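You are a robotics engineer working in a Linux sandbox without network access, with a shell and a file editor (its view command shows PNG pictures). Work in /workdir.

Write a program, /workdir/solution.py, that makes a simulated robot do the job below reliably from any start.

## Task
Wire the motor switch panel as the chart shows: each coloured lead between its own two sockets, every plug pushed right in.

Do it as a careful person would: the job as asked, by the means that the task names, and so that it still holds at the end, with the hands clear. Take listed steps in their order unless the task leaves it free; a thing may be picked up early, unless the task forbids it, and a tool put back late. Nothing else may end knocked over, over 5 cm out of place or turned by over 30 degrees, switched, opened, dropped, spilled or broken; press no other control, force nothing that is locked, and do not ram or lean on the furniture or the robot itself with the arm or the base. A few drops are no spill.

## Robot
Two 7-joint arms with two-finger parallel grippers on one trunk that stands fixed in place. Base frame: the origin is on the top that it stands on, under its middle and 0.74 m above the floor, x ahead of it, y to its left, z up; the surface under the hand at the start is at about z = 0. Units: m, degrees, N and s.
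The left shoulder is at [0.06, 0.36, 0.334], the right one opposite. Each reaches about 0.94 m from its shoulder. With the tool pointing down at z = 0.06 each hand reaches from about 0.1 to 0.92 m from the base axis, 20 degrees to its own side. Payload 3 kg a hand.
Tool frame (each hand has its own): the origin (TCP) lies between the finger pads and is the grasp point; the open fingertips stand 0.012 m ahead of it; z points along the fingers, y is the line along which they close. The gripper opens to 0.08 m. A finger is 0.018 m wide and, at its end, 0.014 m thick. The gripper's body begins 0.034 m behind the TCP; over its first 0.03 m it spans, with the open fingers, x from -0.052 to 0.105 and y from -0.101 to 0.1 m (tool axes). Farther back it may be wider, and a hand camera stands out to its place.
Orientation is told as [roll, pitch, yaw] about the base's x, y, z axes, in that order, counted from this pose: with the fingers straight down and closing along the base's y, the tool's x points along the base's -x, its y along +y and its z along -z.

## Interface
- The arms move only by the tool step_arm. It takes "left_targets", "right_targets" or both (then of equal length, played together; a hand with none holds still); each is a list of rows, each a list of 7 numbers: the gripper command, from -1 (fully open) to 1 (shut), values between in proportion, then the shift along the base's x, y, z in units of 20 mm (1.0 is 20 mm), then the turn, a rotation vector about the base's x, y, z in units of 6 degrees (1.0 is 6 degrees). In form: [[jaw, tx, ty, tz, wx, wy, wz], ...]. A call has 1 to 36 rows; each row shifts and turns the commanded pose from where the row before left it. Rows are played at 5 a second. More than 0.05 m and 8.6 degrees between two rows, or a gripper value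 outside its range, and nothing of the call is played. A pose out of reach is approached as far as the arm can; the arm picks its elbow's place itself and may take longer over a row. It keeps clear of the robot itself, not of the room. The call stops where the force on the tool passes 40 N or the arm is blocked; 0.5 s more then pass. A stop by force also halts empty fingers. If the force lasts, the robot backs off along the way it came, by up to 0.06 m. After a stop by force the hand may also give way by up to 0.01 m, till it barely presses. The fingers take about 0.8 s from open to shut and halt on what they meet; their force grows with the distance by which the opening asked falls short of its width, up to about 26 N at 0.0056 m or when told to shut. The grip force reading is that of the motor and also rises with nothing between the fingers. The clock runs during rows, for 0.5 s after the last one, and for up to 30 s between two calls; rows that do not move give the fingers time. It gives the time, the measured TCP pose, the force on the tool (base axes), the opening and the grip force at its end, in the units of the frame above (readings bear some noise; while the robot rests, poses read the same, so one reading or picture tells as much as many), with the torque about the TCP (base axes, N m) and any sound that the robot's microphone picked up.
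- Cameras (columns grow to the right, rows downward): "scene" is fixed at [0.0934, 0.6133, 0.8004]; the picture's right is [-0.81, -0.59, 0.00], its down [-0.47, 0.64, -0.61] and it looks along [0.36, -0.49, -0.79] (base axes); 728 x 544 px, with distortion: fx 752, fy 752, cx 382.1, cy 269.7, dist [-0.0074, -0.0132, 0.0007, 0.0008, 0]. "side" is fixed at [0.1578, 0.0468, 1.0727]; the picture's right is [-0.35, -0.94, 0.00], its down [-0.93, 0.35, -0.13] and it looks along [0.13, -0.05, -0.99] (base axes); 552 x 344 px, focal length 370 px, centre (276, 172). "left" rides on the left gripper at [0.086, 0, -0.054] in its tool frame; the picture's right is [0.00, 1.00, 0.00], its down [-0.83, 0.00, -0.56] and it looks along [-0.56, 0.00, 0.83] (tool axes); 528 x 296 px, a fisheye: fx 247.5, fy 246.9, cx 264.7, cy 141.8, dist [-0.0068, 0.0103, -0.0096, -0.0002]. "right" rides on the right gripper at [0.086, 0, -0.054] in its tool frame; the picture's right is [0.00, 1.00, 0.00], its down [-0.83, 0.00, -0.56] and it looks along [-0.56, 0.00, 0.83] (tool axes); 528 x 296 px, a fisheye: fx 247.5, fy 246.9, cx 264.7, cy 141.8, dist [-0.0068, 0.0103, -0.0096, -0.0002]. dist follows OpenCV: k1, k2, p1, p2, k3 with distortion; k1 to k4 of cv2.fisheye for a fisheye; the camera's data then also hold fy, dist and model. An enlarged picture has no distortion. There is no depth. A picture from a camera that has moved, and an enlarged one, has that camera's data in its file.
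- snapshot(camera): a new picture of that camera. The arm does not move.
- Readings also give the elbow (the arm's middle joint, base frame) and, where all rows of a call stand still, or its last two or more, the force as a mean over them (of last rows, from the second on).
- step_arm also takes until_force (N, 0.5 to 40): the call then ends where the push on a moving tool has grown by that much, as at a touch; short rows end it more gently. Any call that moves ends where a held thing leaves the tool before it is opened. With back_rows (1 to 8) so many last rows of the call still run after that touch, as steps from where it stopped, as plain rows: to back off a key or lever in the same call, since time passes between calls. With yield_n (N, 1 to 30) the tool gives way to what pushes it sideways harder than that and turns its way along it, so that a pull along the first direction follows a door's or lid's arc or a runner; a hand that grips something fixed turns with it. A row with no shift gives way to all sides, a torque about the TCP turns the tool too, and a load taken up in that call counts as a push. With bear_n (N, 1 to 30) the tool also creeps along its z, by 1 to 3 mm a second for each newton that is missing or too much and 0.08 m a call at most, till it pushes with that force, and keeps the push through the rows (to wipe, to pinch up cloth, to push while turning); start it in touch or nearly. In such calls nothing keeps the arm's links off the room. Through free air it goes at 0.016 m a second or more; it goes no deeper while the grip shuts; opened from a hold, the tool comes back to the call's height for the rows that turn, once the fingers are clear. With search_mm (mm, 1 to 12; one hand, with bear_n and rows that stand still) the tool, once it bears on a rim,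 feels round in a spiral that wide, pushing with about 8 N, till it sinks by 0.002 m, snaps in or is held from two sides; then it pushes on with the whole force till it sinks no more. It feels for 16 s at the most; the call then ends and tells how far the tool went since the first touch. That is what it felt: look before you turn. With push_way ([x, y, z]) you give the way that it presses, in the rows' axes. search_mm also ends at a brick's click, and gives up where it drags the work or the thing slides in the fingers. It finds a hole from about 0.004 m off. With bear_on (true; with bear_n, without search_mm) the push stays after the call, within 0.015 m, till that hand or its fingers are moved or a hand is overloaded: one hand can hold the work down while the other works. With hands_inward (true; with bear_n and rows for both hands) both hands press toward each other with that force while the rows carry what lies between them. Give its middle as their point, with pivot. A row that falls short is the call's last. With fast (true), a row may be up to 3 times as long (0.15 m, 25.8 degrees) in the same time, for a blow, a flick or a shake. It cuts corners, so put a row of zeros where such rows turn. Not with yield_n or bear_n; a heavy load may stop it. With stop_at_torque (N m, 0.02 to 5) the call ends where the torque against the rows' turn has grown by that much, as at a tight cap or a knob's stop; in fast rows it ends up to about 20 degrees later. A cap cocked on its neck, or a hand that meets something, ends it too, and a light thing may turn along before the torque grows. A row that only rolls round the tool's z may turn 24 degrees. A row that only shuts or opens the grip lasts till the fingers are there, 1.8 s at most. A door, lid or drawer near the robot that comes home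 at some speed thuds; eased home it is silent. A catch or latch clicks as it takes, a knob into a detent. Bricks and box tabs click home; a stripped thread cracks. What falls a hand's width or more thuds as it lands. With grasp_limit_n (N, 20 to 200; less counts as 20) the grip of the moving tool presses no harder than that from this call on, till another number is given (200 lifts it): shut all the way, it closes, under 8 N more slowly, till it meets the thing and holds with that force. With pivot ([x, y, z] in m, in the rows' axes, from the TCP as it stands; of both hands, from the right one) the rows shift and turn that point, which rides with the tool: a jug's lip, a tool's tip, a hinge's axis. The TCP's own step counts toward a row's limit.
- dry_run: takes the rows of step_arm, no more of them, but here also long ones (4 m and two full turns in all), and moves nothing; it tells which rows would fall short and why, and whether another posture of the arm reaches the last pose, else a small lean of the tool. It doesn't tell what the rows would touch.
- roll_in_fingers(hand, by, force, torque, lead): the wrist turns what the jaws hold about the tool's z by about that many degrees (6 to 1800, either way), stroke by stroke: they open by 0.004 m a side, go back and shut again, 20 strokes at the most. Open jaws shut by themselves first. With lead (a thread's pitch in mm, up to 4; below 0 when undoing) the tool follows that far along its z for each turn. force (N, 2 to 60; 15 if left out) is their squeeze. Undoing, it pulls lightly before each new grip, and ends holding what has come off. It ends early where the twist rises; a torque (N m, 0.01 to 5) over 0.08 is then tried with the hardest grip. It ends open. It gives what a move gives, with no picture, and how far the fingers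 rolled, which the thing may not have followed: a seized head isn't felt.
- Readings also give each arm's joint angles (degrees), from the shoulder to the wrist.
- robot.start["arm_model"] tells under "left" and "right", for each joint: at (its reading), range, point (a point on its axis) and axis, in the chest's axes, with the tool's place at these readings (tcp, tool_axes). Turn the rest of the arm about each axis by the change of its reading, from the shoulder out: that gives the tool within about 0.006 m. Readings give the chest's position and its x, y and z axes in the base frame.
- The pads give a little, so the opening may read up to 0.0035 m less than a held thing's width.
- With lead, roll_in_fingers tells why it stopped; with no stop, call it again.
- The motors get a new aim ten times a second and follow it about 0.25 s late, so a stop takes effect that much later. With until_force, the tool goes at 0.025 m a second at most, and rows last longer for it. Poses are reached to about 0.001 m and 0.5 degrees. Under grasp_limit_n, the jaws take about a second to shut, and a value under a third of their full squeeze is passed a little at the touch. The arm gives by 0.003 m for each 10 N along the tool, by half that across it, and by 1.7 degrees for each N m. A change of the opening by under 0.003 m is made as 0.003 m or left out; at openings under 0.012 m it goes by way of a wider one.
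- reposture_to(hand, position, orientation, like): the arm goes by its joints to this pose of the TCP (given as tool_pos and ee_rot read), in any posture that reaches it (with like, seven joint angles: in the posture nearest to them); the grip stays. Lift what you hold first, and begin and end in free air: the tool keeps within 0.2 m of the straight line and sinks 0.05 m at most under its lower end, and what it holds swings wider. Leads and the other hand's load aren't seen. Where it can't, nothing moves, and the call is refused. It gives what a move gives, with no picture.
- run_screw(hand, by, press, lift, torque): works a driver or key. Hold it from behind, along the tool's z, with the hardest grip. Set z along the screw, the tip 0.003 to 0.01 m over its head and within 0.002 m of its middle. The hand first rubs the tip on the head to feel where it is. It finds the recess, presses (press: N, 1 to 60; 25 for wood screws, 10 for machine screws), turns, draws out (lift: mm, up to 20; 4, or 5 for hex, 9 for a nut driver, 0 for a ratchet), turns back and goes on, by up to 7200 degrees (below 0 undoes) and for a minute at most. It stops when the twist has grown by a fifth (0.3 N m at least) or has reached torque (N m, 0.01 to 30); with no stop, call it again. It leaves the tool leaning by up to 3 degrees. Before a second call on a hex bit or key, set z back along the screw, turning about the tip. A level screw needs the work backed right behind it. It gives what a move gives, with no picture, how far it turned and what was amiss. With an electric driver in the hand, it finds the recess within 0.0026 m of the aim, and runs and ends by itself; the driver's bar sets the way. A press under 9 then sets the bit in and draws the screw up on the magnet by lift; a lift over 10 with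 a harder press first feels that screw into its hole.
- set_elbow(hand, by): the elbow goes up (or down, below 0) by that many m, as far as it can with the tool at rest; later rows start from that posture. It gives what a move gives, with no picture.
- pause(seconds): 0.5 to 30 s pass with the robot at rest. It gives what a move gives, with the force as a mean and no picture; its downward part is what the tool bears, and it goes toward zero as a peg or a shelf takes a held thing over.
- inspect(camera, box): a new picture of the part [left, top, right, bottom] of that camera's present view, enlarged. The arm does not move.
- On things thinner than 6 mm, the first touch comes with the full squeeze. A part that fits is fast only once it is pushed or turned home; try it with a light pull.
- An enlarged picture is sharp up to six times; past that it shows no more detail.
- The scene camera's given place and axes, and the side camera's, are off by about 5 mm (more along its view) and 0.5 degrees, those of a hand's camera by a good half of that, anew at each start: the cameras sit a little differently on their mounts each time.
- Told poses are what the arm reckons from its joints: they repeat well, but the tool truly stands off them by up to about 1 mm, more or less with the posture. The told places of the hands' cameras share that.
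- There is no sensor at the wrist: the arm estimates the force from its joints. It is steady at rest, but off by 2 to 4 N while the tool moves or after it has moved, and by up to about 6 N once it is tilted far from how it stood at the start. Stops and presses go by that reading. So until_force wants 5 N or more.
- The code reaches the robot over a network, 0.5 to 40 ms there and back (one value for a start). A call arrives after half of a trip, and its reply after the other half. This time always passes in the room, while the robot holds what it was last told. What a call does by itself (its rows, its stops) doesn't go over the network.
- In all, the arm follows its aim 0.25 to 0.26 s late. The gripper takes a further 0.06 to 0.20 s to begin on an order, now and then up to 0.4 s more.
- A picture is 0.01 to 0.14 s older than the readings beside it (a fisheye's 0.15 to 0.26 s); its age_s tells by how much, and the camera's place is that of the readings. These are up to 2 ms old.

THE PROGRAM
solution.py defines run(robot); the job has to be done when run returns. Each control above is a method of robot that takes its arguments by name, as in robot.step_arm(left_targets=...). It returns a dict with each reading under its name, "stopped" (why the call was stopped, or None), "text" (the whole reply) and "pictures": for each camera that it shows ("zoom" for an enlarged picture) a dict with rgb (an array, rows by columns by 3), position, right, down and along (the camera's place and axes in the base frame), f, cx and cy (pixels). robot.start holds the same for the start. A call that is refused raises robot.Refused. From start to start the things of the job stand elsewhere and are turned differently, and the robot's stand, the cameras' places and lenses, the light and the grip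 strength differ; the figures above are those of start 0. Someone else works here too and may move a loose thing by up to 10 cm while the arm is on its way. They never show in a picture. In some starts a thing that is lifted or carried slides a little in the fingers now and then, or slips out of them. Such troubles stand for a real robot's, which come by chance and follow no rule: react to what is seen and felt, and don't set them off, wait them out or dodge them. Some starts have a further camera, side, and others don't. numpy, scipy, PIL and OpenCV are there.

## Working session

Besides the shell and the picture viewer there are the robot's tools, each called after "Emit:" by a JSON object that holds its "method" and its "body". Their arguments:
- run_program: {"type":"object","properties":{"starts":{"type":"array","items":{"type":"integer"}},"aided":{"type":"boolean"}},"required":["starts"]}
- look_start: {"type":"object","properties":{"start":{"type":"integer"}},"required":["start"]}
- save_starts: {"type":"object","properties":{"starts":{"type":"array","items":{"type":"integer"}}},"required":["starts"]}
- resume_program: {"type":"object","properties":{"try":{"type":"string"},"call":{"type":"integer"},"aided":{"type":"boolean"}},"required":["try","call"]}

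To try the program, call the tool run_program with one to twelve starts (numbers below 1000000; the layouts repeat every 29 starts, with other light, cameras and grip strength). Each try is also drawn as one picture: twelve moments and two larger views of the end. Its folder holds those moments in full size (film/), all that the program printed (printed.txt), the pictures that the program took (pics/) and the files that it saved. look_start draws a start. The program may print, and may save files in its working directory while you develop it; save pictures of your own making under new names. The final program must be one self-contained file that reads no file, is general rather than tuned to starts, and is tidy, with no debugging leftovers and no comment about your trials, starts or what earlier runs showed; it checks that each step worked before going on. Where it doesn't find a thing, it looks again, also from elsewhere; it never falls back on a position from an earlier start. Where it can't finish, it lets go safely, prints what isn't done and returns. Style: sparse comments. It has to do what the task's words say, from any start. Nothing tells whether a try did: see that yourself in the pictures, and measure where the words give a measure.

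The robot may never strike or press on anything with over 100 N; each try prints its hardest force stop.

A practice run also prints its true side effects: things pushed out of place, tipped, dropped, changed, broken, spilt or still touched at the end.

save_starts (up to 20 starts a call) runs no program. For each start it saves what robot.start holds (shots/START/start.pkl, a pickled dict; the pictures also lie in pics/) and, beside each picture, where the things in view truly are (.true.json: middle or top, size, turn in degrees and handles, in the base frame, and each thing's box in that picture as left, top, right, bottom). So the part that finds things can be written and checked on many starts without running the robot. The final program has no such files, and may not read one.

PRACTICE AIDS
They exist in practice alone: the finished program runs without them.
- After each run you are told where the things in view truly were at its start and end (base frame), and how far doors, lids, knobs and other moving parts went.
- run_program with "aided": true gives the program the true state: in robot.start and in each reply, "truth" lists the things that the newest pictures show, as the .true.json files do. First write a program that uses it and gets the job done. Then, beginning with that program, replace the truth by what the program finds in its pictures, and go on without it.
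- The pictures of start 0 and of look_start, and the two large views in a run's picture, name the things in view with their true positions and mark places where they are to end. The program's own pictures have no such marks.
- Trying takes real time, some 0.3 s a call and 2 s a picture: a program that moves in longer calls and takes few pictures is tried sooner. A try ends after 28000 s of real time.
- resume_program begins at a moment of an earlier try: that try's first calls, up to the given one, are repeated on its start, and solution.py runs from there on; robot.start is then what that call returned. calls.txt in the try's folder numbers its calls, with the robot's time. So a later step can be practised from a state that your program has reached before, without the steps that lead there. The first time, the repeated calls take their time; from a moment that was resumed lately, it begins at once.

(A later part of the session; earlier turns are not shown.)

```bash
cd /workdir && cat src/a_head.py src/e_leads.py src/f_survey.py
```

```text
"""Wires the motor switch panel: reads the chart, then plugs in one lead after another."""
from collections import Counter, namedtuple
from itertools import combinations, product

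import cv2
import numpy as np
from scipy import ndimage
from scipy.spatial.transform import Rotation

SIDES = {"left": 1, "right": -1}
HANDS = tuple(SIDES)
COLOURS = ("red", "blue", "white", "yellow", "black", "green")
UP = np.array([0.0, 0.0, 1.0])

# Sockets from left to right, measured along the panel from its middle.
SOCKETS = np.array([261, 223, 159, 121, 57, 19, -45, -83, -121, -159, -223, -261]) / 1000
SOCKET_Z, RING = 0.050, 0.0075
PANEL_HALF = 0.315
PANEL_DEPTH = 0.11

# A plug along its axis, from its middle: pin tip, barrel front and rear.
TIP, FRONT, REAR = 0.026, 0.010, -0.018
BARREL = 0.006
LEG_GAP = 0.066

OPENING = 0.020
GRIP_AT, GRIP_Z = -0.009, 0.0132
CARRY_Z = 0.335
SHOULDER = np.array([0.06, 0.36, 0.334])
UPPER_ARM, FOREARM = 0.327, 0.393
CALL_ROWS = 36
STIFFNESS = 2100
EASY_POSTURE = [0, -20, 0, 145, 0, 75, 0]
STANDOFF = 0.010
HELD_BOX = [200, 206, 328, 286]


class Trouble(Exception):
    """A step did not work out; the job goes on from a fresh look."""


def first(pair):
    return pair[0]


def other(hand):
    return HANDS[1 - HANDS.index(hand)]


def unit(angle):
    return np.array([np.cos(angle), np.sin(angle), 0.0])


def wrap(angle):
    return (angle + np.pi) % (2 * np.pi) - np.pi


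def attitude(yaw=0.0, pitch=0.0, roll=0.0):
    """Tool axes as columns. A pitch below zero points the fingers forward."""
    return Rotation.from_euler("xyz", [roll, pitch, yaw]).as_matrix() @ np.diag([-1.0, 1.0, -1.0])


def lattice(*axes):
    return np.stack(np.meshgrid(*axes, indexing="ij"), -1)


def search(score, centre, span, steps, rounds=3):
    """Coarse-to-fine grid search for the best score; returns the parameters and that score."""
    centre, span, steps = np.array(centre, float), np.array(span, float), np.array(steps)
    for _ in range(rounds):
        grid = lattice(*[np.linspace(c - s, c + s, n) for c, s, n in zip(centre, span, steps)])
        grid = grid.reshape(-1, len(centre))
        values = np.concatenate([score(grid[i:i + 2000]) for i in range(0, len(grid), 2000)])
        centre = grid[values.argmax()]
        span = 2 * span / np.maximum(steps - 1, 1)
        steps = np.minimum(steps, 7)
    return centre, values.max()


class View:
    """A picture with its camera."""

    def __init__(self, picture, shift=0.0, turn=(0.0, 0.0, 0.0)):
        self.rgb = picture["rgb"].astype(np.float32)
        self.origin = np.array(picture["position"], float) + shift
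        self.axes = Rotation.from_rotvec(turn).apply([picture["right"], picture["down"], picture["along"]])
        self.focal = np.array([picture["f"], picture.get("fy", picture["f"])], float)
        self.centre = np.array([picture["cx"], picture["cy"]], float)
        self.fisheye = picture["dist"] if picture.get("model") == "fisheye" else None

    def project(self, points):
        q = ((points - self.origin) @ self.axes.T).astype(np.float32)
        if self.fisheye is None:
            scale = 1 / np.maximum(q[..., 2], 1e-4)
        else:
            radius = np.hypot(q[..., 0], q[..., 1]) + 1e-9
            angle = np.minimum(np.arctan2(radius, q[..., 2]), 1.3)
            scale = angle * (1 + angle ** 2 * np.polyval(self.fisheye[::-1], angle ** 2)) / radius
        return q[..., :2] * scale[..., None] * self.focal + self.centre

    def sample(self, image, points, outside=0.0):
        """Values of an image of this view at points in space."""
        uv = self.project(points).astype(np.float32)
        flat = uv.reshape(-1, 2)
        padded = np.resize(flat, (len(flat) // 1000 + 1, 1000, 2))
        values = cv2.remap(image, padded, None, cv2.INTER_LINEAR, borderValue=(outside,) * 4)
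        return values.reshape(-1, *image.shape[2:])[:len(flat)].reshape(*uv.shape[:-1], *image.shape[2:])


def colour_maps(view, table, ignore):
    """For each lead colour, and for the bare table, a picture that is 1 on it and 0 elsewhere."""
    ratio = cv2.GaussianBlur(view.rgb, (0, 0), 0.5) / table
    grey = ratio.mean(2)
    plain = (np.ptp(ratio, axis=2) < 0.16 * grey) & ~ignore
    light = np.ones_like(grey)
    for tolerance, sigma in ((0.55, 6), (0.22, 3)):
        weight = (plain & (np.abs(np.log(grey / light + 1e-3)) < tolerance)).astype(np.float32)
        level, share = (cv2.resize(cv2.GaussianBlur(cv2.resize(image, None, None, 0.25, 0.25, cv2.INTER_AREA),
                                                    (0, 0), sigma), grey.shape[::-1])
                        for image in (weight * grey, weight))
        light = (level + 0.01 * light) / (share + 0.01)
    red, green, blue = np.moveaxis(ratio / light[..., None], -1, 0)
    top, low = np.maximum(np.maximum(red, green), blue), np.minimum(np.minimum(red, green), blue)
    tint = np.maximum(np.abs(green - 0.6 * red - 0.4 * blue) - 0.035, 0.4 * (top - low - 0.24))
    maps = {"red": (red - np.maximum(green, blue)) / (0.4 * red + 0.1),
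            "blue": np.minimum((blue - green) / (0.35 * blue + 0.15), (1.2 - red) / 0.5),
            "white": np.minimum(np.minimum((blue - 1.05) / 0.55, (red - 0.7) / 0.4), (green - 0.9) / 0.45),
            "yellow": (np.minimum(red, 2.2 * green - 1.1 * red) - blue) / (0.45 * green + 0.15),
            "black": (0.82 - red + np.minimum(blue - red, 0.15) - 5 * np.maximum(tint, 0)) / 0.5,
            "green": np.minimum(green - red, 0.6 * (green - red) + green - blue) / (0.4 * green + 0.12),
            "bare": 1.0 * ((top - low < 0.2) & (low > 0.6) & (top < 1.3))}
    return {colour: np.where(ignore, 0, np.clip(image, 0, 1)).astype(np.float32) for colour, image in maps.items()}


def outline_table():
    """Rows of station, radius, angle round the axis (0 is the side) and outward lean along the axis."""
    rows = [(s, BARREL, a, 0) for s in np.linspace(-0.015, 0.008, 6) for a in (0, np.pi)]
    rows += [(FRONT - 0.0002, BARREL - 0.0001, a, 1) for a in np.radians([35, 48, 60, 120, 132, 145])]
    rows += [(REAR + 0.0007, BARREL - 0.0002, a, 1) for a in np.radians([-25, -38, -142, -155])]
    rows += [(s, r, a, 0) for s, r in ((-0.0235, 0.0031), (-0.0255, 0.0028)) for a in (0, np.pi)]
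    return np.array(rows).T


def arc(station, radius, start, stop, count):
    return np.array([(station, radius, a, 1) for a in np.radians(np.linspace(start, stop, count))]).T


OUTLINE = outline_table()
FLANKS = OUTLINE[:, OUTLINE[0] < FRONT - 0.001]
FRONT_RIM = arc(FRONT, BARREL, 30, 150, 12)
REAR_GLEAM = arc(REAR + 0.00135, BARREL - 0.001, 55, 125, 8)
PIN_END = np.array([(TIP - 0.0015, 0.0017, a, 0) for a in (0, np.pi)]).T


def plug_axis(poses):
    """Pin direction of poses (x, y, z, yaw, rise)."""
    yaw, rise = poses[..., 3], poses[..., 4]
    return np.stack([np.cos(yaw) * np.cos(rise), np.sin(yaw) * np.cos(rise), np.sin(rise)], -1)


def plug_outline(view, poses, table=OUTLINE):
    """Points on the outline of plugs as the view sees them, and the outward directions there."""
    station, radius, angle, lean = table[..., None]
    axis = plug_axis(poses)[:, None]
    middle = poses[:, None, :3] + station * axis
    ray = middle - view.origin
    ray /= np.linalg.norm(ray, axis=-1, keepdims=True)
    side = np.cross(axis, ray)
    side /= np.linalg.norm(side, axis=-1, keepdims=True) + 1e-9
    ahead, rim = np.cross(ray, side), np.cross(side, axis)
    squash = (rim * ahead).sum(-1, keepdims=True)
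    points = middle + radius * (np.cos(angle) * side + np.sin(angle) * np.sign(squash) * rim)
    outward = np.cos(angle) * (1 - lean + lean * (np.abs(squash) + 0.15)) * side + np.sin(angle) * ahead
    return points, outward / np.linalg.norm(outward, axis=-1, keepdims=True)


def plug_score(view, image, poses, margin):
    """About 1 where a plug of the image's colour has that pose."""
    points, outward = plug_outline(view, poses)
    edges = view.sample(image, points - margin * outward) - view.sample(image, points + margin * outward)
    axis = plug_axis(poses)[:, None]
    side = np.cross(UP, axis)

    def level(stations, offset=0.0):
        return view.sample(image, poses[:, None, :3] + np.array(stations)[:, None] * axis + offset * side)

    def thread(stations):
        return np.max([level(stations, offset) for offset in (-0.003, 0, 0.003)], 0).mean(1)

    body = level([-0.022, -0.014, -0.006, 0.002, 0.007]).mean(1)
    return 0.6 * edges.mean(1) + 0.25 * body + 0.15 * (thread([-0.033, -0.039]) - thread([0.031, 0.035]))


def girth(view, image, pose):
    """About 1 where the image's colour is as wide as a plug's barrel there, much less on a cable."""
    points, outward = plug_outline(view, pose[None], OUTLINE[:, :12])
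    return view.sample(image, points - 0.002 * outward).reshape(-1, 2).min(1).mean()


def log_colours(view, margin):
    return np.log(cv2.GaussianBlur(view.rgb, (0, 0), 0.6 * margin * view.focal[0] / 0.1) + 12)


def across(view, image, poses, table, offsets):
    """Values of the image at these offsets from the outlines of plugs."""
    points, outward = plug_outline(view, poses, table)
    return [view.sample(image, points + offset * outward) for offset in offsets]


def fit_held_plug(view, backed, expected):
    """Pose of the plug between the pads, and how well its outline shows.
    In the picture backed the hand holds it before a gold ring, which sets off its front rim."""
    basis = np.zeros((4, 5))
    basis[:, :3] = [unit(expected[3]), unit(expected[3] + np.pi / 2), UP, -0.5 * GRIP_AT * UP]
    basis[3, 4] = 1
    weight = np.where((FLANKS[3] == 0) & (FLANKS[0] > -0.012), 0.3, 1.0)
    ray = (expected[:3] - view.origin) / np.linalg.norm(expected[:3] - view.origin)

    def scorer(margin):
        image = log_colours(view, margin)
        image = np.dstack([image, np.clip((log_colours(backed, margin) - image) @ np.float32([1, 0, -1]), 0, 0.6)])

        def score(changes):
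            poses = expected + changes @ basis
            flanks = np.subtract(*across(view, image, poses, FLANKS, (-margin, margin)))
            flanks = np.linalg.norm(flanks[..., :3], axis=-1)
            rim = np.subtract(*across(view, image, poses, FRONT_RIM, (margin, -margin)))
            front = np.linalg.norm(rim[..., :3].reshape(len(poses), 2, -1, 3).mean(2), axis=-1).min(1)
            inner, ridge, outer = across(view, image, poses, REAR_GLEAM, (-0.0007, 0, 0.0007))
            gleam = (ridge - 0.35 * inner - 0.65 * outer)[..., :3].mean((1, 2))
            gold = (np.subtract(*across(view, image, poses, PIN_END, (-0.001, 0.0012))) @ [1, 0, -1, 0]).min(1).clip(0)
            pin_shows = np.clip((np.arccos(plug_axis(poses) @ ray) - 0.5) / 0.12, 0, 1)
            doubt = np.log1p((changes / [0.004, 0.001, 0.001, 0.07]) ** 2) @ [0.02, 0.01, 0.04, 0.01]
            return (0.4 * np.tanh(flanks / 0.35) @ weight / weight.sum() + 0.3 * front / (front + 0.1)
                    + 0.6 * rim[..., 3].mean(1) + 0.3 * np.tanh(gleam / 0.25)
                    + 0.2 * pin_shows * (np.tanh(gold / 0.25) - 0.4) - doubt - 1.5 * changes[:, 3] ** 2)
        return score

    change, _ = search(scorer(0.0005), [-0.0045, 0, 0, 0], [0.0195, 0.0008, 0.005, 0.35], [27, 3, 21, 23], rounds=1)
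    change, score = search(scorer(0.0003), change, [0.002, 0.0007, 0.001, 0.05], [9, 7, 9, 9], rounds=2)
    return expected + change @ basis, score


def find_seated_plug(view, image, panel, v):
    """Pose of a plug of the image's colour in the socket at v, and its score."""
    return search(lambda poses: plug_score(view, image, poses, 0.0013), panel.pose(-0.005 - FRONT, v, SOCKET_Z),
                  [0.008, 0.003, 0, 0, 0], [17, 7, 1, 1, 1], rounds=2)


def fit_seated_plug(view, rough):
    """The same pose, exactly, from an enlarged picture."""
    image = log_colours(view, 0.0002)

    def score(poses):
        edges = np.subtract(*across(view, image, poses, FLANKS, (-0.0005, 0.0005)))
        return np.tanh(np.linalg.norm(edges, axis=-1) / 0.5).mean(1)

    return search(score, rough, [0.007, 0.002, 0, 0, 0], [57, 17, 1, 1, 1], rounds=2)[0]


def shortfalls(depths):
    """By how much plugs stand proud of the line of their deepest neighbours, where they do."""
    vs, values = SOCKETS[list(depths)], np.array(list(depths.values()))
    if len(depths) < 4:
        gaps = TIP - FRONT - 0.002 - values
    else:
        tilted = [values - slope * vs for slope in np.linspace(-0.012, 0.012, 49)]
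        gaps = min((line.max() - line for line in tilted), key=sum)
    return {socket: gap for socket, gap in zip(depths, gaps) if gap > 0.0011}


def box(xs, ys, zs):
    return lattice(*[np.linspace(a, b, 7) for a, b in (xs, ys, zs)]).reshape(-1, 3)


# The gripper's body, the box at its front and its camera, in tool axes.
HAND_BODY = np.concatenate([lattice([-0.02, 0, 0.02], np.linspace(-0.1, 0.1, 21), [-0.034, -0.06]).reshape(-1, 3),
                            box((-0.052, -0.027), (-0.047, 0.047), (-0.044, -0.07)),
                            box((0.07, 0.09), (-0.025, 0.025), (-0.047, -0.08)),
                            box((0.09, 0.105), (-0.025, 0.025), (-0.06, -0.08))])


def shadow(view, solids):
    """Mask of the picture's parts that these clouds of points cover."""
    mask = np.zeros(view.rgb.shape[:2], np.uint8)
    for points in solids:
        points = points[(points - view.origin) @ view.axes[2] > 0.005]
        if len(points):
            cv2.fillConvexPoly(mask, cv2.convexHull(view.project(points).round().astype(np.int32)), 1)
    return mask > 0


class Survey:
    """What lies on the table, on a grid in the panel's frame."""
    STEP = 0.002
    US, VS = np.arange(-0.33, 0.15, STEP), np.arange(-0.68, 0.68, STEP)

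    def __init__(self, panel, views, hidden):
        """hidden lists solids that are not to be taken for leads."""
        self.panel, self.views, self.maps = panel, views, []
        self.grid = lattice(self.US, self.VS, [0.004])[:, :, 0]
        spots, ranges = panel.place(self.grid), []
        for view in views:
            unlit = ndimage.binary_opening(view.rgb.max(2) < 14, iterations=2)
            ignore = shadow(view, hidden) | ndimage.binary_dilation(unlit, iterations=5)
            seen = view.sample(1 - ignore.astype(np.float32), spots) > 0.5
            table = np.median(view.sample(view.rgb, spots[seen & (spots[..., 0] > 0.16)]), 0)
            self.maps.append(colour_maps(view, table, ignore))
            ranges.append(np.linalg.norm(spots - view.origin, axis=-1) + 10 * ~seen)
        self.source = np.argmin(ranges, 0)
        self.ink = {name: np.choose(self.source, [view.sample(maps[name], spots)
                                                  for view, maps in zip(views, self.maps)])
                    for name in self.maps[0]}
        self.bare = self.ink.pop("bare")
        self.on_table = (cv2.blur(self.bare, (27, 27)) > 0.3) & (spots[..., 0] > 0.125)
        self.on_table &= ~self.zone((0, 1), (-PANEL_HALF, PANEL_HALF))
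        self.found, self.parking = {}, {}

    def at(self, layer, points):
        cells = (self.panel.local(points)[..., :2] - [self.US[0], self.VS[0]]) / self.STEP
        return ndimage.map_coordinates(layer, np.moveaxis(cells, -1, 0), order=1)

    def zone(self, us, vs):
        u, v = self.grid[..., 0], self.grid[..., 1]
        return (u > min(us)) & (u < max(us)) & (v > min(vs)) & (v < max(vs))

    def lead(self, colour):
        """Mask of a lead, without specks and thin dark seams of the table."""
        mask = (self.ink[colour] > 0.5) & self.on_table
        labels, count = ndimage.label(mask, np.ones((3, 3)))
        body = cv2.blur(self.ink[colour], (3, 3)) > 0.55
        return np.r_[False, ndimage.sum(body, labels, np.arange(count) + 1) >= 12][labels]

    def plugs(self, colour):
        """Poses (x, y, z, yaw, rise) of a lead's loose plugs, the clearest first."""
        if colour not in self.found:
            plugs = self.found[colour] = []
            for _, pose in sorted(self.plug_candidates(colour), key=first, reverse=True):
                taken = [p[:3] + s * plug_axis(p) for p in plugs for s in np.arange(-0.04, 0.02, 0.004)]
                if all(np.linalg.norm(pose[:3] - 0.004 * plug_axis(pose) - t) > 0.009 for t in taken):
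                    plugs.append(pose)
        return self.found[colour]

    def plug_candidates(self, colour):
        thick = cv2.GaussianBlur(self.ink[colour], (0, 0), 2.2) * self.on_table
        for _ in range(7):
            cell = np.unravel_index(thick.argmax(), thick.shape)
            if thick[cell] < 0.45:
                break
            view, image = self.views[self.source[cell]], self.maps[self.source[cell]][colour]
            x, y, _ = spot = self.panel.place(self.grid[cell])
            margin = max(0.0013, 1.5 * np.linalg.norm(spot - view.origin) / view.focal[0])

            def fit(poses):
                return plug_score(view, image, poses, margin)

            pose, _ = search(fit, [x, y, BARREL, 0, 0], [0.012, 0.012, 0, np.pi, 0], [9, 9, 1, 29, 1], rounds=1)
            pose, score = search(fit, pose, [0.004, 0.004, 0, 0.2, 0], [9, 9, 1, 9, 1], rounds=2)
            if score > 0.55 and girth(view, image, pose) > 0.5:
                yield score, pose
            thick[np.linalg.norm(self.grid - self.grid[cell], axis=-1) < 0.013] = 0

    def loose_lead(self, colour):
        """Mask of a lead that lies on the table, without marks of its colour far from its plugs."""
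        ends = [self.panel.local(pose[:3]) for pose in self.plugs(colour)[:2]]
        if len(ends) < 2:
            return self.lead(colour)
        return self.lead(colour) & (sum(np.linalg.norm(self.grid - end, axis=-1) for end in ends) < 0.4)

    def cable_spots(self, colour):
        """Stretches of free cable behind the plugs, as poses of a plug that would be gripped there."""
        ink = self.ink[colour] * self.lead(colour)
        thick = cv2.GaussianBlur(ink, (0, 0), 2.2)
        ends, spots = self.panel.place(self.grid[thick > 0.85 * thick.max()]), self.panel.place(self.grid[ink > 0.7])
        if not len(spots):
            return []
        yaws = np.linspace(-np.pi, np.pi, 36, endpoint=False)
        along = np.array([unit(yaw) for yaw in yaws])[:, None]
        line = spots[:, None, None] + np.linspace(-0.012, 0.012, 7)[:, None] * along
        aside = 0.007 * np.cross(UP, along)
        ridge = (self.at(ink, line) - self.at(ink, line + aside) - self.at(ink, line - aside)).mean(-1)
        found = []
        for i in np.argsort(-ridge.max(1)):
            to_end = min(ends - spots[i], key=np.linalg.norm)
            yaw = yaws[np.argmax(ridge[i] + 0.01 * np.sign(along[:, 0] @ to_end))]
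            middle = spots[i] - GRIP_AT * unit(yaw)
            if ridge[i].max() > 0.5 and 0.022 < np.linalg.norm(to_end) < 0.09:
                if all(np.linalg.norm(middle[:2] - pose[:2]) > 0.015 for pose in found):
                    found.append(np.r_[middle[:2], BARREL, yaw, 0])
        return found

    def cover(self, upper, lower):
        """How clearly one lead lies across another: it interrupts the other's colour."""
        below, spanned = self.ink[lower], 0.0
        for angle in np.linspace(0, np.pi, 8, endpoint=False):
            shift = 3 * unit(angle)[:2]
            ends = [cv2.warpAffine(below, np.c_[np.eye(2), side * shift], below.shape[::-1]) for side in (-1, 1)]
            spanned = np.maximum(spanned, np.minimum(*ends))
        return float((np.maximum(spanned - below - 0.2, 0) * self.ink[upper] * self.loose_lead(upper)).sum())


def board_solids(panel):
    return [panel.place(box((-0.012, PANEL_DEPTH), (v, v + PANEL_HALF / 3), (0, 0.014)))
            for v in np.linspace(-PANEL_HALF, PANEL_HALF, 6, endpoint=False)]


def housing_solids(panel, filled):
    """The housings on the board and the plugs in them, as clouds of points."""
    solids = [box((-0.002, PANEL_DEPTH), (v, v + 0.1), (0, 0.085)) for v in np.arange(-0.3, 0.25, 0.1)]
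    solids += [box((0.02, PANEL_DEPTH), (v, v + 0.1), (0.08, 0.1)) for v in np.arange(-0.2, 0.25, 0.1)]
    solids += [box((0.02, PANEL_DEPTH), (-0.3, -0.19), (0.08, 0.13))]
    solids += [box((-0.04, 0), (v - 0.009, v + 0.009), (0.041, 0.059)) for v in SOCKETS[list(filled)]]
    return [panel.place(points) for points in solids]


def finger_solids(position, axes, opening):
    inner = opening / 2 - 0.002
    parts = [box((-0.011, 0.011), (side * inner, side * (inner + reach)), zs)
             for side in (-1, 1) for reach, zs in ((0.018, (-0.008, 0.012)), (0.031, (-0.035, -0.006)))]
    parts += [box((-0.02, 0.02), (y, y + 0.05), (-0.04, -0.03)) for y in (-0.1, -0.05, 0.0, 0.05)]
    return [position + points @ axes.T for points in parts]
```

```bash
cd /workdir && cat src/g_arms.py src/h_plan.py
```

```text
def wrist_places(hand, poses):
    """Distances of the wrist from the arm's own shoulder and from the other shoulder's axis, and its bend."""
    yaw, pitch = poses[..., 3], poses[..., 4]
    tool = -np.stack([np.sin(pitch) * np.cos(yaw), np.sin(pitch) * np.sin(yaw), np.cos(pitch)], -1)
    own, far = (poses[..., :3] - 0.207 * tool - SHOULDER * [1, side * SIDES[hand], 1] for side in (1, -1))
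    along, across = (own * tool).sum(-1), np.linalg.norm(np.cross(own, tool), axis=-1) - 0.088
    spans = np.hypot(along, across)
    opening = np.arccos(np.clip((spans ** 2 + FOREARM ** 2 - UPPER_ARM ** 2) / (2 * spans * FOREARM), -1, 1))
    return spans, np.linalg.norm(far[..., :2], axis=-1), np.arctan2(across, along) - opening - 0.2


def strain(hand, path):
    """Zero in the middle of the arm's reach, 3 at its limits, high where only a twisted arm gets, else infinite."""
    poses = np.linspace(path[:-1], path[1:], 5)
    spans, gaps, bends = wrist_places(hand, poses)
    near, far = (0.28 - spans.min()) / 0.055, max(0.0, (spans.max() - 0.65) / 0.05, (0.245 - gaps.min()) / 0.04)
    if near > 2.2 or far > 1.25:
        return np.inf
    twist = np.maximum(0.42 - spans, 0) * (3 + 14 * np.maximum(np.abs(poses[..., 3]) - 0.5, 0))
    return 2 * max(near, far) ** 2 + 8 * (near > 1.25) + twist.max() + 4 * max(0.0, 0.25 - bends.min())


def eased(hand, pose):
    """The pose, leant just enough to be well within the arm's reach."""
    leant = pose + np.outer(np.outer(np.arange(0, 0.56, 0.05), [1, -1]), [0, 0, 0, 0, 1])
    leant = leant[np.abs(leant[:, 4]) <= max(0.36, abs(pose[4]))]
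    spans, gaps, _ = wrist_places(hand, leant)
    return leant[np.argmin(np.maximum(np.abs(spans - 0.47), 0.22) + np.maximum(0.24 - gaps, 0))]


class Arms:
    """Moves the hands through poses (x, y, z, yaw, pitch) and takes their pictures."""

    def __init__(self, robot):
        self.robot, self.state, self.sounds = robot, robot.start, set()
        self.opening = dict.fromkeys(HANDS, 0.08)
        self.mount = dict.fromkeys(HANDS, np.zeros((2, 3)))
        self.aim, self.aim_axes = dict.fromkeys(HANDS, np.zeros(5)), {}
        for hand in HANDS:
            self.take_up(hand)

    def frame(self, hand):
        roll, pitch, yaw = np.radians(self.state[hand + "_ee_rot"])
        return np.array(self.state[hand + "_tool_pos"]), attitude(yaw, pitch, roll)

    def width(self, hand):
        return self.state[hand + "_gripper_width"]

    def force(self, hand):
        return np.array(self.state[hand + "_force"])

    def lag(self, hand):
        """From where the hand is to where it is aimed."""
        return self.aim[hand][:3] - self.frame(hand)[0]

    def shifted(self, hand, shift):
        return self.aim[hand] + np.r_[shift, 0, 0]

    def take_up(self, hand):
        """Makes the measured pose the one that the next rows start from."""
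        position, self.aim_axes[hand] = self.frame(hand)
        _, pitch, yaw = np.radians(self.state[hand + "_ee_rot"])
        self.aim[hand] = np.r_[position, self.aim[hand][3] + wrap(yaw - self.aim[hand][3]), pitch]

    def rows(self, paths, step, turn, settle=0, smooth=1):
        """Rows for step_arm. smooth spreads each change of speed, also at the end of a call, over that many rows."""
        tracks = {}
        for hand, path in paths.items():
            poses, jaw = [self.aim[hand]], 1 - self.opening[hand] / 0.04
            for goal in path:
                change = goal - poses[-1]
                count = int(max(np.linalg.norm(change[:3]) / step, np.linalg.norm(change[3:]) / turn)) + 1
                poses += list(np.linspace(poses[-1], goal, count + 1)[1:])
            repeats = np.ones(len(poses), int)
            repeats[::CALL_ROWS + 1 - smooth] = repeats[-1] = smooth
            poses = np.lib.stride_tricks.sliding_window_view(np.repeat(poses, repeats, 0), smooth, 0).mean(-1)
            axes = [self.aim_axes[hand]] + [attitude(*pose[3:]) for pose in poses[1:]]
            spins = [Rotation.from_matrix(b @ a.T).as_rotvec(degrees=True) for a, b in zip(axes, axes[1:])]
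            tracks[hand] = [np.r_[jaw, shift[:3] / 0.02, spin / 6].tolist()
                            for shift, spin in zip(np.diff(poses, axis=0), spins)], [jaw] + [0.0] * 6
        length, rows = max(len(track) for track, _ in tracks.values()), {}
        for hand, (track, rest) in tracks.items():
            # A hand that goes toward the other one lets that one leave first.
            wait = (length - len(track)) * (SIDES[hand] * sum(row[2] for row in track) < 0)
            rows[hand + "_targets"] = [rest] * wait + track + [rest] * (length - len(track) - wait + settle)
        return rows

    def can_reach(self, paths):
        try:
            return "every row is in reach" in self.robot.dry_run(**self.rows(paths, 0.2, 1.0))["text"]
        except self.robot.Refused:
            return False

    def order(self, control, **arguments):
        """Calls a control that moves the arms; returns why it was refused or cut short, or None."""
        try:
            self.state = control(**arguments)
        except self.robot.Refused as refusal:
            return str(refusal)
        self.sounds.update(sound for sound in ("snap", "pop") if sound in str(self.state.get("heard")))
        return self.state["stopped"] or ("out of reach" if "out of reach" in self.state["text"] else None)

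    def play(self, paths, step=0.045, settle=0, smooth=1, **options):
        """Returns why the motion was stopped, or None."""
        rows = self.rows(paths, step, 0.11, settle, smooth)
        for start in range(0, max(map(len, rows.values())), CALL_ROWS):
            part = {key: track[start:start + CALL_ROWS] for key, track in rows.items()}
            stopped = self.order(self.robot.step_arm, **part, **options)
            if stopped:
                for hand in paths:
                    self.take_up(hand)
                return stopped
        for hand, path in paths.items():
            if len(path):
                self.aim[hand], self.aim_axes[hand] = path[-1], attitude(*path[-1][3:])
        return None

    def move(self, paths, **options):
        """A motion that is to meet nothing on its way."""
        stopped = self.play(paths, **options)
        astray = {hand: path[-1:] for hand, path in paths.items()
                  if np.linalg.norm(self.lag(hand)) > 0.004 and np.linalg.norm(self.force(hand)) < 9}
        for hand in astray:
            self.take_up(hand)
        if astray:
            stopped = self.play(astray, settle=2)
        if stopped:
            raise Trouble(f"a motion was stopped: {stopped}")
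        if max(np.linalg.norm(self.lag(hand)) for hand in paths) > 0.008:
            raise Trouble("a hand fell short")

    def is_twisted(self, hand):
        joints = self.state[hand + "_joint angles"]
        return max(abs(joints[2]), abs(joints[4])) > 45

    def reposture(self, hand, pose):
        """Goes to the pose in an easy posture; only in free air."""
        self.order(self.robot.reposture_to, hand=hand, position=pose[:3].tolist(),
                   orientation=np.degrees([0, pose[4], wrap(pose[3])]).tolist(), like=EASY_POSTURE)
        self.aim[hand] = pose
        self.take_up(hand)

    def grip(self, hand, opening):
        self.opening[hand] = opening
        self.play({hand: []}, settle=1)

    def view(self, hand, box=None):
        if box is None:
            picture = self.robot.snapshot(camera=hand)["pictures"][hand]
        else:
            picture = self.robot.inspect(camera=hand, box=box)["pictures"]["zoom"]
        return View(picture, *self.mount[hand] @ self.frame(hand)[1].T)

    def fingers(self, hand):
        return finger_solids(*self.frame(hand), self.width(hand))


# kind tells what is gripped: a loose "plug", the "cable", or a plug that is "seated" in the socket source.
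# The rest of the lead lies to that side of it. The fingers come down run_in behind it and slide along it.
Hold = namedtuple("Hold", "kind pose side source run_in", defaults=(0, None, 0.0))
# A place in the panel's frame for what is gripped: before a socket, or on the table if socket is None.
Goal = namedtuple("Goal", "cost u v socket")
Move = namedtuple("Move", "hand colour hold goals grasp goal socket")

# The hand's pitch, how far it grips behind the usual place, and the cost of doing so.
STANCES = ((0.0, 0.0, 0.0), (-0.13, 0.0, 0.4), (-0.25, 0.0, 0.8), (-0.25, 0.003, 1.8), (-0.32, 0.003, 3.0),
           (-0.3, 0.009, 2.0), (-0.42, 0.009, 3.0), (0.2, 0.0, 1.5), (0.38, 0.0, 2.5), (0.55, 0.0, 4.0))

# How a hanging lead is laid down: the hand's places (u, v toward the lead's side, z) from the goal's foot.
LAY_DOWN = ((0.05, 0.025, 0.23), (0.0, 0.0, 0.17), (-0.033, -0.007, 0.115), (-0.058, 0.0, 0.06))


def grasp_pose(plug, pitch, back=0.0):
    rise = GRIP_Z - BARREL + 0.007 * abs(pitch)
    return np.r_[plug[:3] + (GRIP_AT - back + rise * np.tan(pitch)) * unit(plug[3]) + rise * UP, plug[3], pitch]


def opening_for(skew):
    return OPENING - 2 * BARREL + (2 * BARREL + 0.018 * abs(np.sin(skew))) / np.cos(skew)


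def approach_path(move):
    """Down to where the hand's camera looks closely at what is to be gripped."""
    x, y, _ = move.grasp[:3] - 0.01 * unit(move.grasp[3])
    return [eased(move.hand, np.array([x, y, z, move.grasp[3], max(move.grasp[4], 0)])) for z in (0.185, 0.105)]


def landing(hold, grasp):
    return grasp - np.r_[hold.run_in * unit(hold.pose[3]), 0, 0]


def likeness(move, miss):
    """Cost of repeating parts of a move that went wrong."""
    same_hand = move.hand == miss.hand
    cost = 1.5 * (same_hand and move.socket is not None and move.socket == miss.socket)
    if np.linalg.norm(move.hold.pose[:3] - miss.hold.pose[:3]) < 0.01:
        cost += 1.5 + same_hand * (1 + (move.grasp[4] == miss.grasp[4])) + 3 * (move.hold.run_in == miss.hold.run_in)
    return cost


def aside(hand):
    return np.array([0.32, SIDES[hand] * 0.64, CARRY_Z, 0.0, 0.0])


class Planner:
    """Decides which lead to take next, by what, with which hand, and where to."""

    def __init__(self, panel, wiring):
        self.panel, self.wiring = panel, wiring
        self.order = sorted(COLOURS, key=lambda c: (not self.is_long(c), np.abs(self.span(c)).max()))
        self.filled = {}
        self.tries = Counter()
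        self.misses = []
        # A cable keeps a kink behind the plug that it hung from, and lies down best if that one is taken again.
        self.hung_by = {}

    def free_sockets(self, colour):
        return [socket for socket in self.wiring[colour] if socket not in self.filled]

    def span(self, colour):
        return SOCKETS[self.wiring[colour]][::-1]

    def is_long(self, colour):
        return np.ptp(self.span(colour)) > 0.2

    def lane_cost(self, colour, v):
        """How much a plug laid down at v would come to lie on other leads that are wired by then."""
        earlier = {socket: c for c in self.order[:self.order.index(colour)] for socket in self.wiring[c]}
        gaps = [1.0]
        for socket, wired in {**earlier, **self.filled}.items():
            low, high = (SOCKETS[socket],) * 2 if self.is_long(wired) else self.span(wired)
            gaps += [max(low - v, v - high)] * (wired != colour)
        return np.clip((0.06 - min(gaps)) / 0.035, 0, 1)

    def blockers(self, survey, colour):
        """Loose leads where this one is to be laid, or on top of it."""
        low, high = self.span(colour)
        zone = survey.zone((-0.17, 0), (low - 0.035, high + 0.035))
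        if not self.is_long(colour):
            lanes = [v + side * LEG_GAP for v in (low, high) for side in (-1, 1)]
            lane = min(lanes, key=lambda v: self.lane_cost(colour, v) + 0.2 * (not low < v < high))
            zone |= survey.zone((-0.2, 0), (min(low, lane) - 0.025, max(high, lane) + 0.025))
        loose = [c for c in COLOURS if c != colour and len(self.free_sockets(c)) == 2 and self.tries[c, "park"] < 4]
        return [c for c in loose if (survey.loose_lead(c) & zone).sum() > 12 or survey.cover(c, colour) > 1.0]

    def agenda(self, survey):
        """Leads that could be taken now, the best first, and whether each only has to be put out of the way."""
        todo = [c for c in self.order if self.free_sockets(c)]
        ready = [c for c in todo if len(self.free_sockets(c)) == 1]
        for i, colour in enumerate(todo):
            low, high = self.span(colour)
            waits = any(self.is_long(c) or (self.span(c)[0] < high and self.span(c)[1] > low) for c in todo[:i])
            if colour not in ready and not waits and not self.blockers(survey, colour):
                ready.append(colour)
        blockers = self.blockers(survey, todo[0])
        order = sorted(blockers, key=lambda b: sum(survey.cover(c, b) for c in blockers if c != b))
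        return [(c, False) for c in ready] + [(c, True) for c in order] + [(c, False) for c in todo if c not in ready]

    def hand_is_clear(self, pose):
        """Whether the gripper's body stays off the table, the panel and the plugs in it."""
        u, v, z = self.panel.local(pose[:3] + HAND_BODY @ attitude(*pose[3:]).T).T
        height = np.where((u > -0.003) & (u < PANEL_DEPTH) & (np.abs(v) < 0.3), 0.085, 0.016)
        height[(u > 0.025) & (u < PANEL_DEPTH) & (v > 0.015) & (v < 0.18)] = 0.099
        height[(u > 0.025) & (u < PANEL_DEPTH) & (v > -0.3) & (v < -0.19)] = 0.132
        for socket in self.filled:
            height[(u > -0.031) & (u < -0.003) & (np.abs(v - SOCKETS[socket]) < 0.01)] = 0.057
        return bool((z > height).all())

    def fingers_are_clear(self, pose, opening):
        """Whether the fingertips come down past the panel's board and the stiff ends of the leads in it."""
        beside = opening / 2 + np.arange(-0.002, 0.018, 0.003)
        tips = lattice([-0.01, 0, 0.01], np.r_[beside, -beside], [0.012]).reshape(-1, 3)
        u, v, z = self.panel.local(pose[:3] + tips @ attitude(*pose[3:]).T).T
        board = (u > -0.014) & (np.abs(v) < PANEL_HALF + 0.003) & (z < 0.016)
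        leads = (u > -0.055) & (np.abs(v[:, None] - SOCKETS[list(self.filled)]) < 0.003).any(1)
        return not ((board | leads) & (u < PANEL_DEPTH)).any()

    def crowding(self, survey, colour, kind, pose):
        """Cost of the other things that lie where the fingers are to come down."""
        spots = lattice(GRIP_AT + np.linspace(-0.011, 0.011, 12), np.arange(-0.025, 0.026, 0.002)).reshape(-1, 2)
        points = pose[:3] + spots @ [unit(pose[3]), unit(pose[3] + np.pi / 2)]
        beside = np.abs(spots[:, 1]) > (0.012 if kind == "plug" else 0.008)
        ink = [survey.at(survey.ink[c] * survey.lead(c), points) * (c != colour or beside) for c in COLOURS]
        return np.max(ink, 0).sum() / 4

    def clear_grasp(self, hold, pitch, back):
        """A grasp with room for the hand, or None. Near the panel the hand stays squarer to it than the plug."""
        skew = wrap(hold.pose[3] - self.panel.yaw)
        for slack in np.sign(skew) * np.arange(0, min(abs(skew) + 0.25, 0.85), 0.1):
            grasp = grasp_pose(hold.pose, pitch, back) - [0, 0, 0, slack, 0]
            if all(self.fingers_are_clear(pose, opening_for(slack)) and self.hand_is_clear(pose)
                   for pose in (grasp, landing(hold, grasp))):
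                return grasp
        return None

    def carry_legs(self, move, grasp):
        """Lift, transfer and way down to the goal. A loose lead is lifted clear, touches down with its
        far plug and is drawn backwards, so that this plug comes to lie flat beside the held one."""
        def at(u, v, z):
            return eased(move.hand, self.panel.pose(u, v, z, grasp[4]))

        def above(z):
            back = np.clip(u0 + 0.05, 0, 0.03) * (abs(v0) < PANEL_HALF + 0.1) * min(z / 0.1, 1)
            return eased(move.hand, np.r_[grasp[:2] - back * self.panel.inward[:2], max(z, grasp[2]), grasp[3:]])

        (u0, v0, _), (u1, v1, _) = self.panel.local(np.array([grasp[:3], move.goal[:3]]))
        last = [move.goal + [0, 0, 0.02 * (move.socket is None), 0, 0]]
        if self.is_long(move.colour) or (move.hold.kind == "plug" and len(self.free_sockets(move.colour)) == 1):
            us = np.linspace(min(u0, -0.065), min(u1, -0.065), 4)
            return [], [], [above(0.05)] + [at(u, v, 0.085) for u, v in zip(us, np.linspace(v0, v1, 4))] + last
        lay_down = [(u1 + u, v1 + v * move.hold.side, z) for u, v, z in LAY_DOWN]
        land, lane, _ = lay_down[0]
        lift = [above(0.06), above(0.13), above(0.2), at(max(u0, -0.07), v0, CARRY_Z)]
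        transfer = [at(-0.03, v0, CARRY_Z)] * int(u0 > -0.03) + [at(-0.03, lane, CARRY_Z), at(land, lane, CARRY_Z)]
        return lift, transfer, [at(*place) for place in lay_down] + last

    def route(self, move):
        """The poses up to the grasp, and those after it."""
        return ([*approach_path(move), landing(move.hold, move.grasp), move.grasp],
                [*sum(self.carry_legs(move, move.grasp), []), move.goal])

    def seated_hold(self, socket, depth=TIP - FRONT):
        return Hold("seated", self.panel.pose(depth - TIP, SOCKETS[socket], SOCKET_Z), source=socket)

    def plug_holds(self, survey, colour, plug):
        """Straight down on a plug, or, where it is hemmed in, down behind it or before it."""
        def crowding(run_in):
            return self.crowding(survey, colour, "plug", plug - np.r_[run_in * unit(plug[3]), 0, 0])

        run_ins = [min(lengths, key=lambda length: crowding(length) + 30 * abs(length))
                   for lengths in ((0.02, 0.035, 0.05), (-0.012, -0.024, -0.036))]
        return [(crowding(0), Hold("plug", plug))] + [
            (3 + 0.3 * crowding(0) + crowding(run_in), Hold("plug", plug, run_in=run_in)) for run_in in run_ins]

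    def holds(self, survey, colour):
        """Places to take a lead by, each with its cost."""
        free = self.free_sockets(colour)
        found = [hold for plug in survey.plugs(colour)[:len(free)] for hold in self.plug_holds(survey, colour, plug)]
        if len(free) == 2 or self.is_long(colour):
            spots = [(9 + 2 * self.tries[colour, "cable"] + self.crowding(survey, colour, "cable", pose),
                      Hold("cable", pose)) for pose in survey.cable_spots(colour)]
            found += sorted(spots, key=first)[:4]
        else:
            found += [(14, self.seated_hold(socket)) for socket in self.wiring[colour] if socket in self.filled]
        lead = self.panel.place(survey.grid[survey.loose_lead(colour)])
        for cost, hold in found:
            across = np.clip((lead - hold.pose[:3]) @ unit(hold.pose[3] + np.pi / 2), -0.04, 0.04).sum()
            side = 1 if across > 0 else -1
            if hold.kind == "seated":
                side = self.hung_by.get(colour, 1) * (-1) ** self.tries[colour, "seated"]
            cost += 2 * (len(free) == 2 and side == -self.hung_by.get(colour, 0))
            yield cost, hold._replace(pose=np.r_[hold.pose[:3], wrap(hold.pose[3]), 0], side=side)

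    def wiring_cost(self, colour, side, hand):
        """Cost of plugging a lead in with that hand if it lay handy, and the hand's pitch for that."""
        hold = Hold("plug", self.panel.pose(0.06, SIDES[hand] * 0.45, BARREL), side)
        ways = self.ways(colour, hold, self.socket_goals(colour, hold), [hand])
        return min(((cost, move.grasp[4]) for cost, move in ways), default=(np.inf, 0.0))

    def fetching_cost(self, hand, u, v, pitch=0.0):
        low, high = (self.panel.pose(u - 0.02, v, z, pitch) for z in (GRIP_Z, 0.2))
        return strain(hand, [low, eased(hand, high)]) if self.hand_is_clear(low) else np.inf

    def parking_goals(self, survey, colour, side):
        """Free places beside the panel for a whole lead, from where it can be wired later."""
        free = np.maximum(survey.bare, ndimage.binary_dilation(survey.loose_lead(colour), iterations=3))
        wiring = [(hand, s != side, *self.wiring_cost(colour, s, hand)) for hand, s in product(HANDS, (-1, 1))]
        goals, efforts = [], []
        for u, v, sign in product((-0.1, -0.04, 0.02, 0.08), np.arange(0.38, 0.66, 0.03), (-1, 1)):
            vs = (sign * v - side * 0.045, sign * v + side * 0.1)
            if 0.36 < np.abs(vs).min() and np.abs(vs).max() < survey.VS[-1]:
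                litter = 1 - free[survey.zone((u - 0.18, u + 0.04), vs)].mean()
                efforts.append({hand: self.fetching_cost(hand, u, sign * v) for hand in HANDS})
                later = min(cost + 2 * far + self.fetching_cost(hand, u, sign * v + far * side * LEG_GAP, pitch)
                            for hand, far, cost, pitch in wiring)
                goals.append(Goal(300 * litter + 2 * abs(u + 0.04) + min(later, 18), u, sign * v, None))
        best = {goals[i] for hand, sign in product(HANDS, (-1, 1))
                for i in np.argsort([g.cost + e[hand] + 99 * (sign * g.v < 0) for g, e in zip(goals, efforts)])[:2]
                if goals[i].cost + efforts[i][hand] < 30}
        return sorted(best)

    def resting_goals(self, survey, colour, hold):
        """Places on the table. The long lead, and a lead with one plug in, are only drawn back from the panel."""
        u0, v0, _ = self.panel.local(hold.pose[:3])
        seated = [SOCKETS[socket] for socket in self.wiring[colour] if socket in self.filled]
        if self.is_long(colour):
            return [Goal(0, min(u0 - 0.04, -0.13) if u0 > -0.17 else -0.11, v0, None)]
        if hold.kind == "seated" or not seated:
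            if (colour, hold.side) not in survey.parking:
                survey.parking[colour, hold.side] = self.parking_goals(survey, colour, hold.side)
            return [Goal(cost + abs(v - v0), u - 0.05 * (hold.kind == "cable"), v, None)
                    for cost, u, v, _ in survey.parking[colour, hold.side]]
        goals = [Goal(self.crowding(survey, colour, "plug", self.panel.pose(u, v, BARREL)) / 2
                      + 15 * abs(v - v0) + 2 * self.lane_cost(colour, v), u, v, None)
                 for u, v in product((-0.072, -0.09), seated[0] + np.array([-0.07, -0.05, 0.05, 0.07]))]
        return sorted(goals, key=lambda goal: goal.cost)[:3]

    def socket_goals(self, colour, hold):
        v0 = self.panel.local(hold.pose[:3])[1]
        sockets = [s for s in self.wiring[colour] if s not in self.filled or s == hold.source]
        goals = []
        for socket in sockets:
            crossed = hold.side * (SOCKETS[sockets].mean() - SOCKETS[socket]) < 0
            if len(sockets) == 1:
                cost = 0
            elif self.is_long(colour):
                cost = 20 * crossed + 25 * abs(SOCKETS[socket] - v0) * (abs(SOCKETS[socket] - v0) < 0.2)
            else:
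                cost = 1.5 * crossed + 30 * self.lane_cost(colour, SOCKETS[socket] + hold.side * LEG_GAP)
            cost += 3 * (self.tries[socket, "seated"] - min(self.tries[s, "seated"] for s in sockets))
            cost += 5 * self.tries[colour, "seated"] * (hold.kind == "seated")
            goals.append(Goal(cost, -TIP - STANDOFF, SOCKETS[socket], socket))
        return goals

    def ways(self, colour, hold, goals, hands=HANDS):
        """Moves from this hold to one of the goals that leave room for the hand, each with its cost."""
        for pitch, back, extra in STANCES:
            grasp = self.clear_grasp(hold, pitch, back)
            if grasp is None:
                continue
            skew = abs(grasp[3] - hold.pose[3])
            extra += 5 * skew + 12 * max(0.0, skew - 0.5)
            extra += not self.hand_is_clear(grasp + np.r_[0.004 * self.panel.inward, 0, 0])
            grasp[3] = wrap(grasp[3])
            for cost, u, v, socket in goals:
                if socket is None:
                    goal = end = grasp_pose(self.panel.pose(u, v, BARREL + 0.001), pitch, back)
                else:
                    goal = grasp_pose(self.panel.pose(u, v, SOCKET_Z - 0.008 + 0.022 * pitch), pitch, back)
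                    end = grasp_pose(self.panel.pose(0.005 - FRONT, v, SOCKET_Z), pitch, back)
                if (socket is not None and back > 0.005) or not self.hand_is_clear(end):
                    continue
                for hand, turns in product(hands, {0, -int(np.sign(grasp[3])) * int(abs(grasp[3]) > 1.5)}):
                    move = Move(hand, colour, hold, goals, grasp + [0, 0, 0, 2 * np.pi * turns, 0], goal, socket)
                    effort = strain(hand, sum(self.route(move), []) + [end]) + abs(turns)
                    effort += max(0.0, -SIDES[hand] * grasp[1], -SIDES[hand] * goal[1])
                    yield cost + extra + effort + sum(likeness(move, miss) for miss in self.misses), move

    def moves(self, survey, colour, park):
        """Ways to get on with this lead, each with its cost."""
        for base, hold in self.holds(survey, colour):
            goals = [] if park or hold.kind == "cable" else self.socket_goals(colour, hold)
            detour = 0 if park else 5 + 4 * self.tries[colour, "park"]
            goals += [goal._replace(cost=goal.cost + detour) for goal in self.resting_goals(survey, colour, hold)]
            yield from ((base + cost, move) for cost, move in self.ways(colour, hold, goals))
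```

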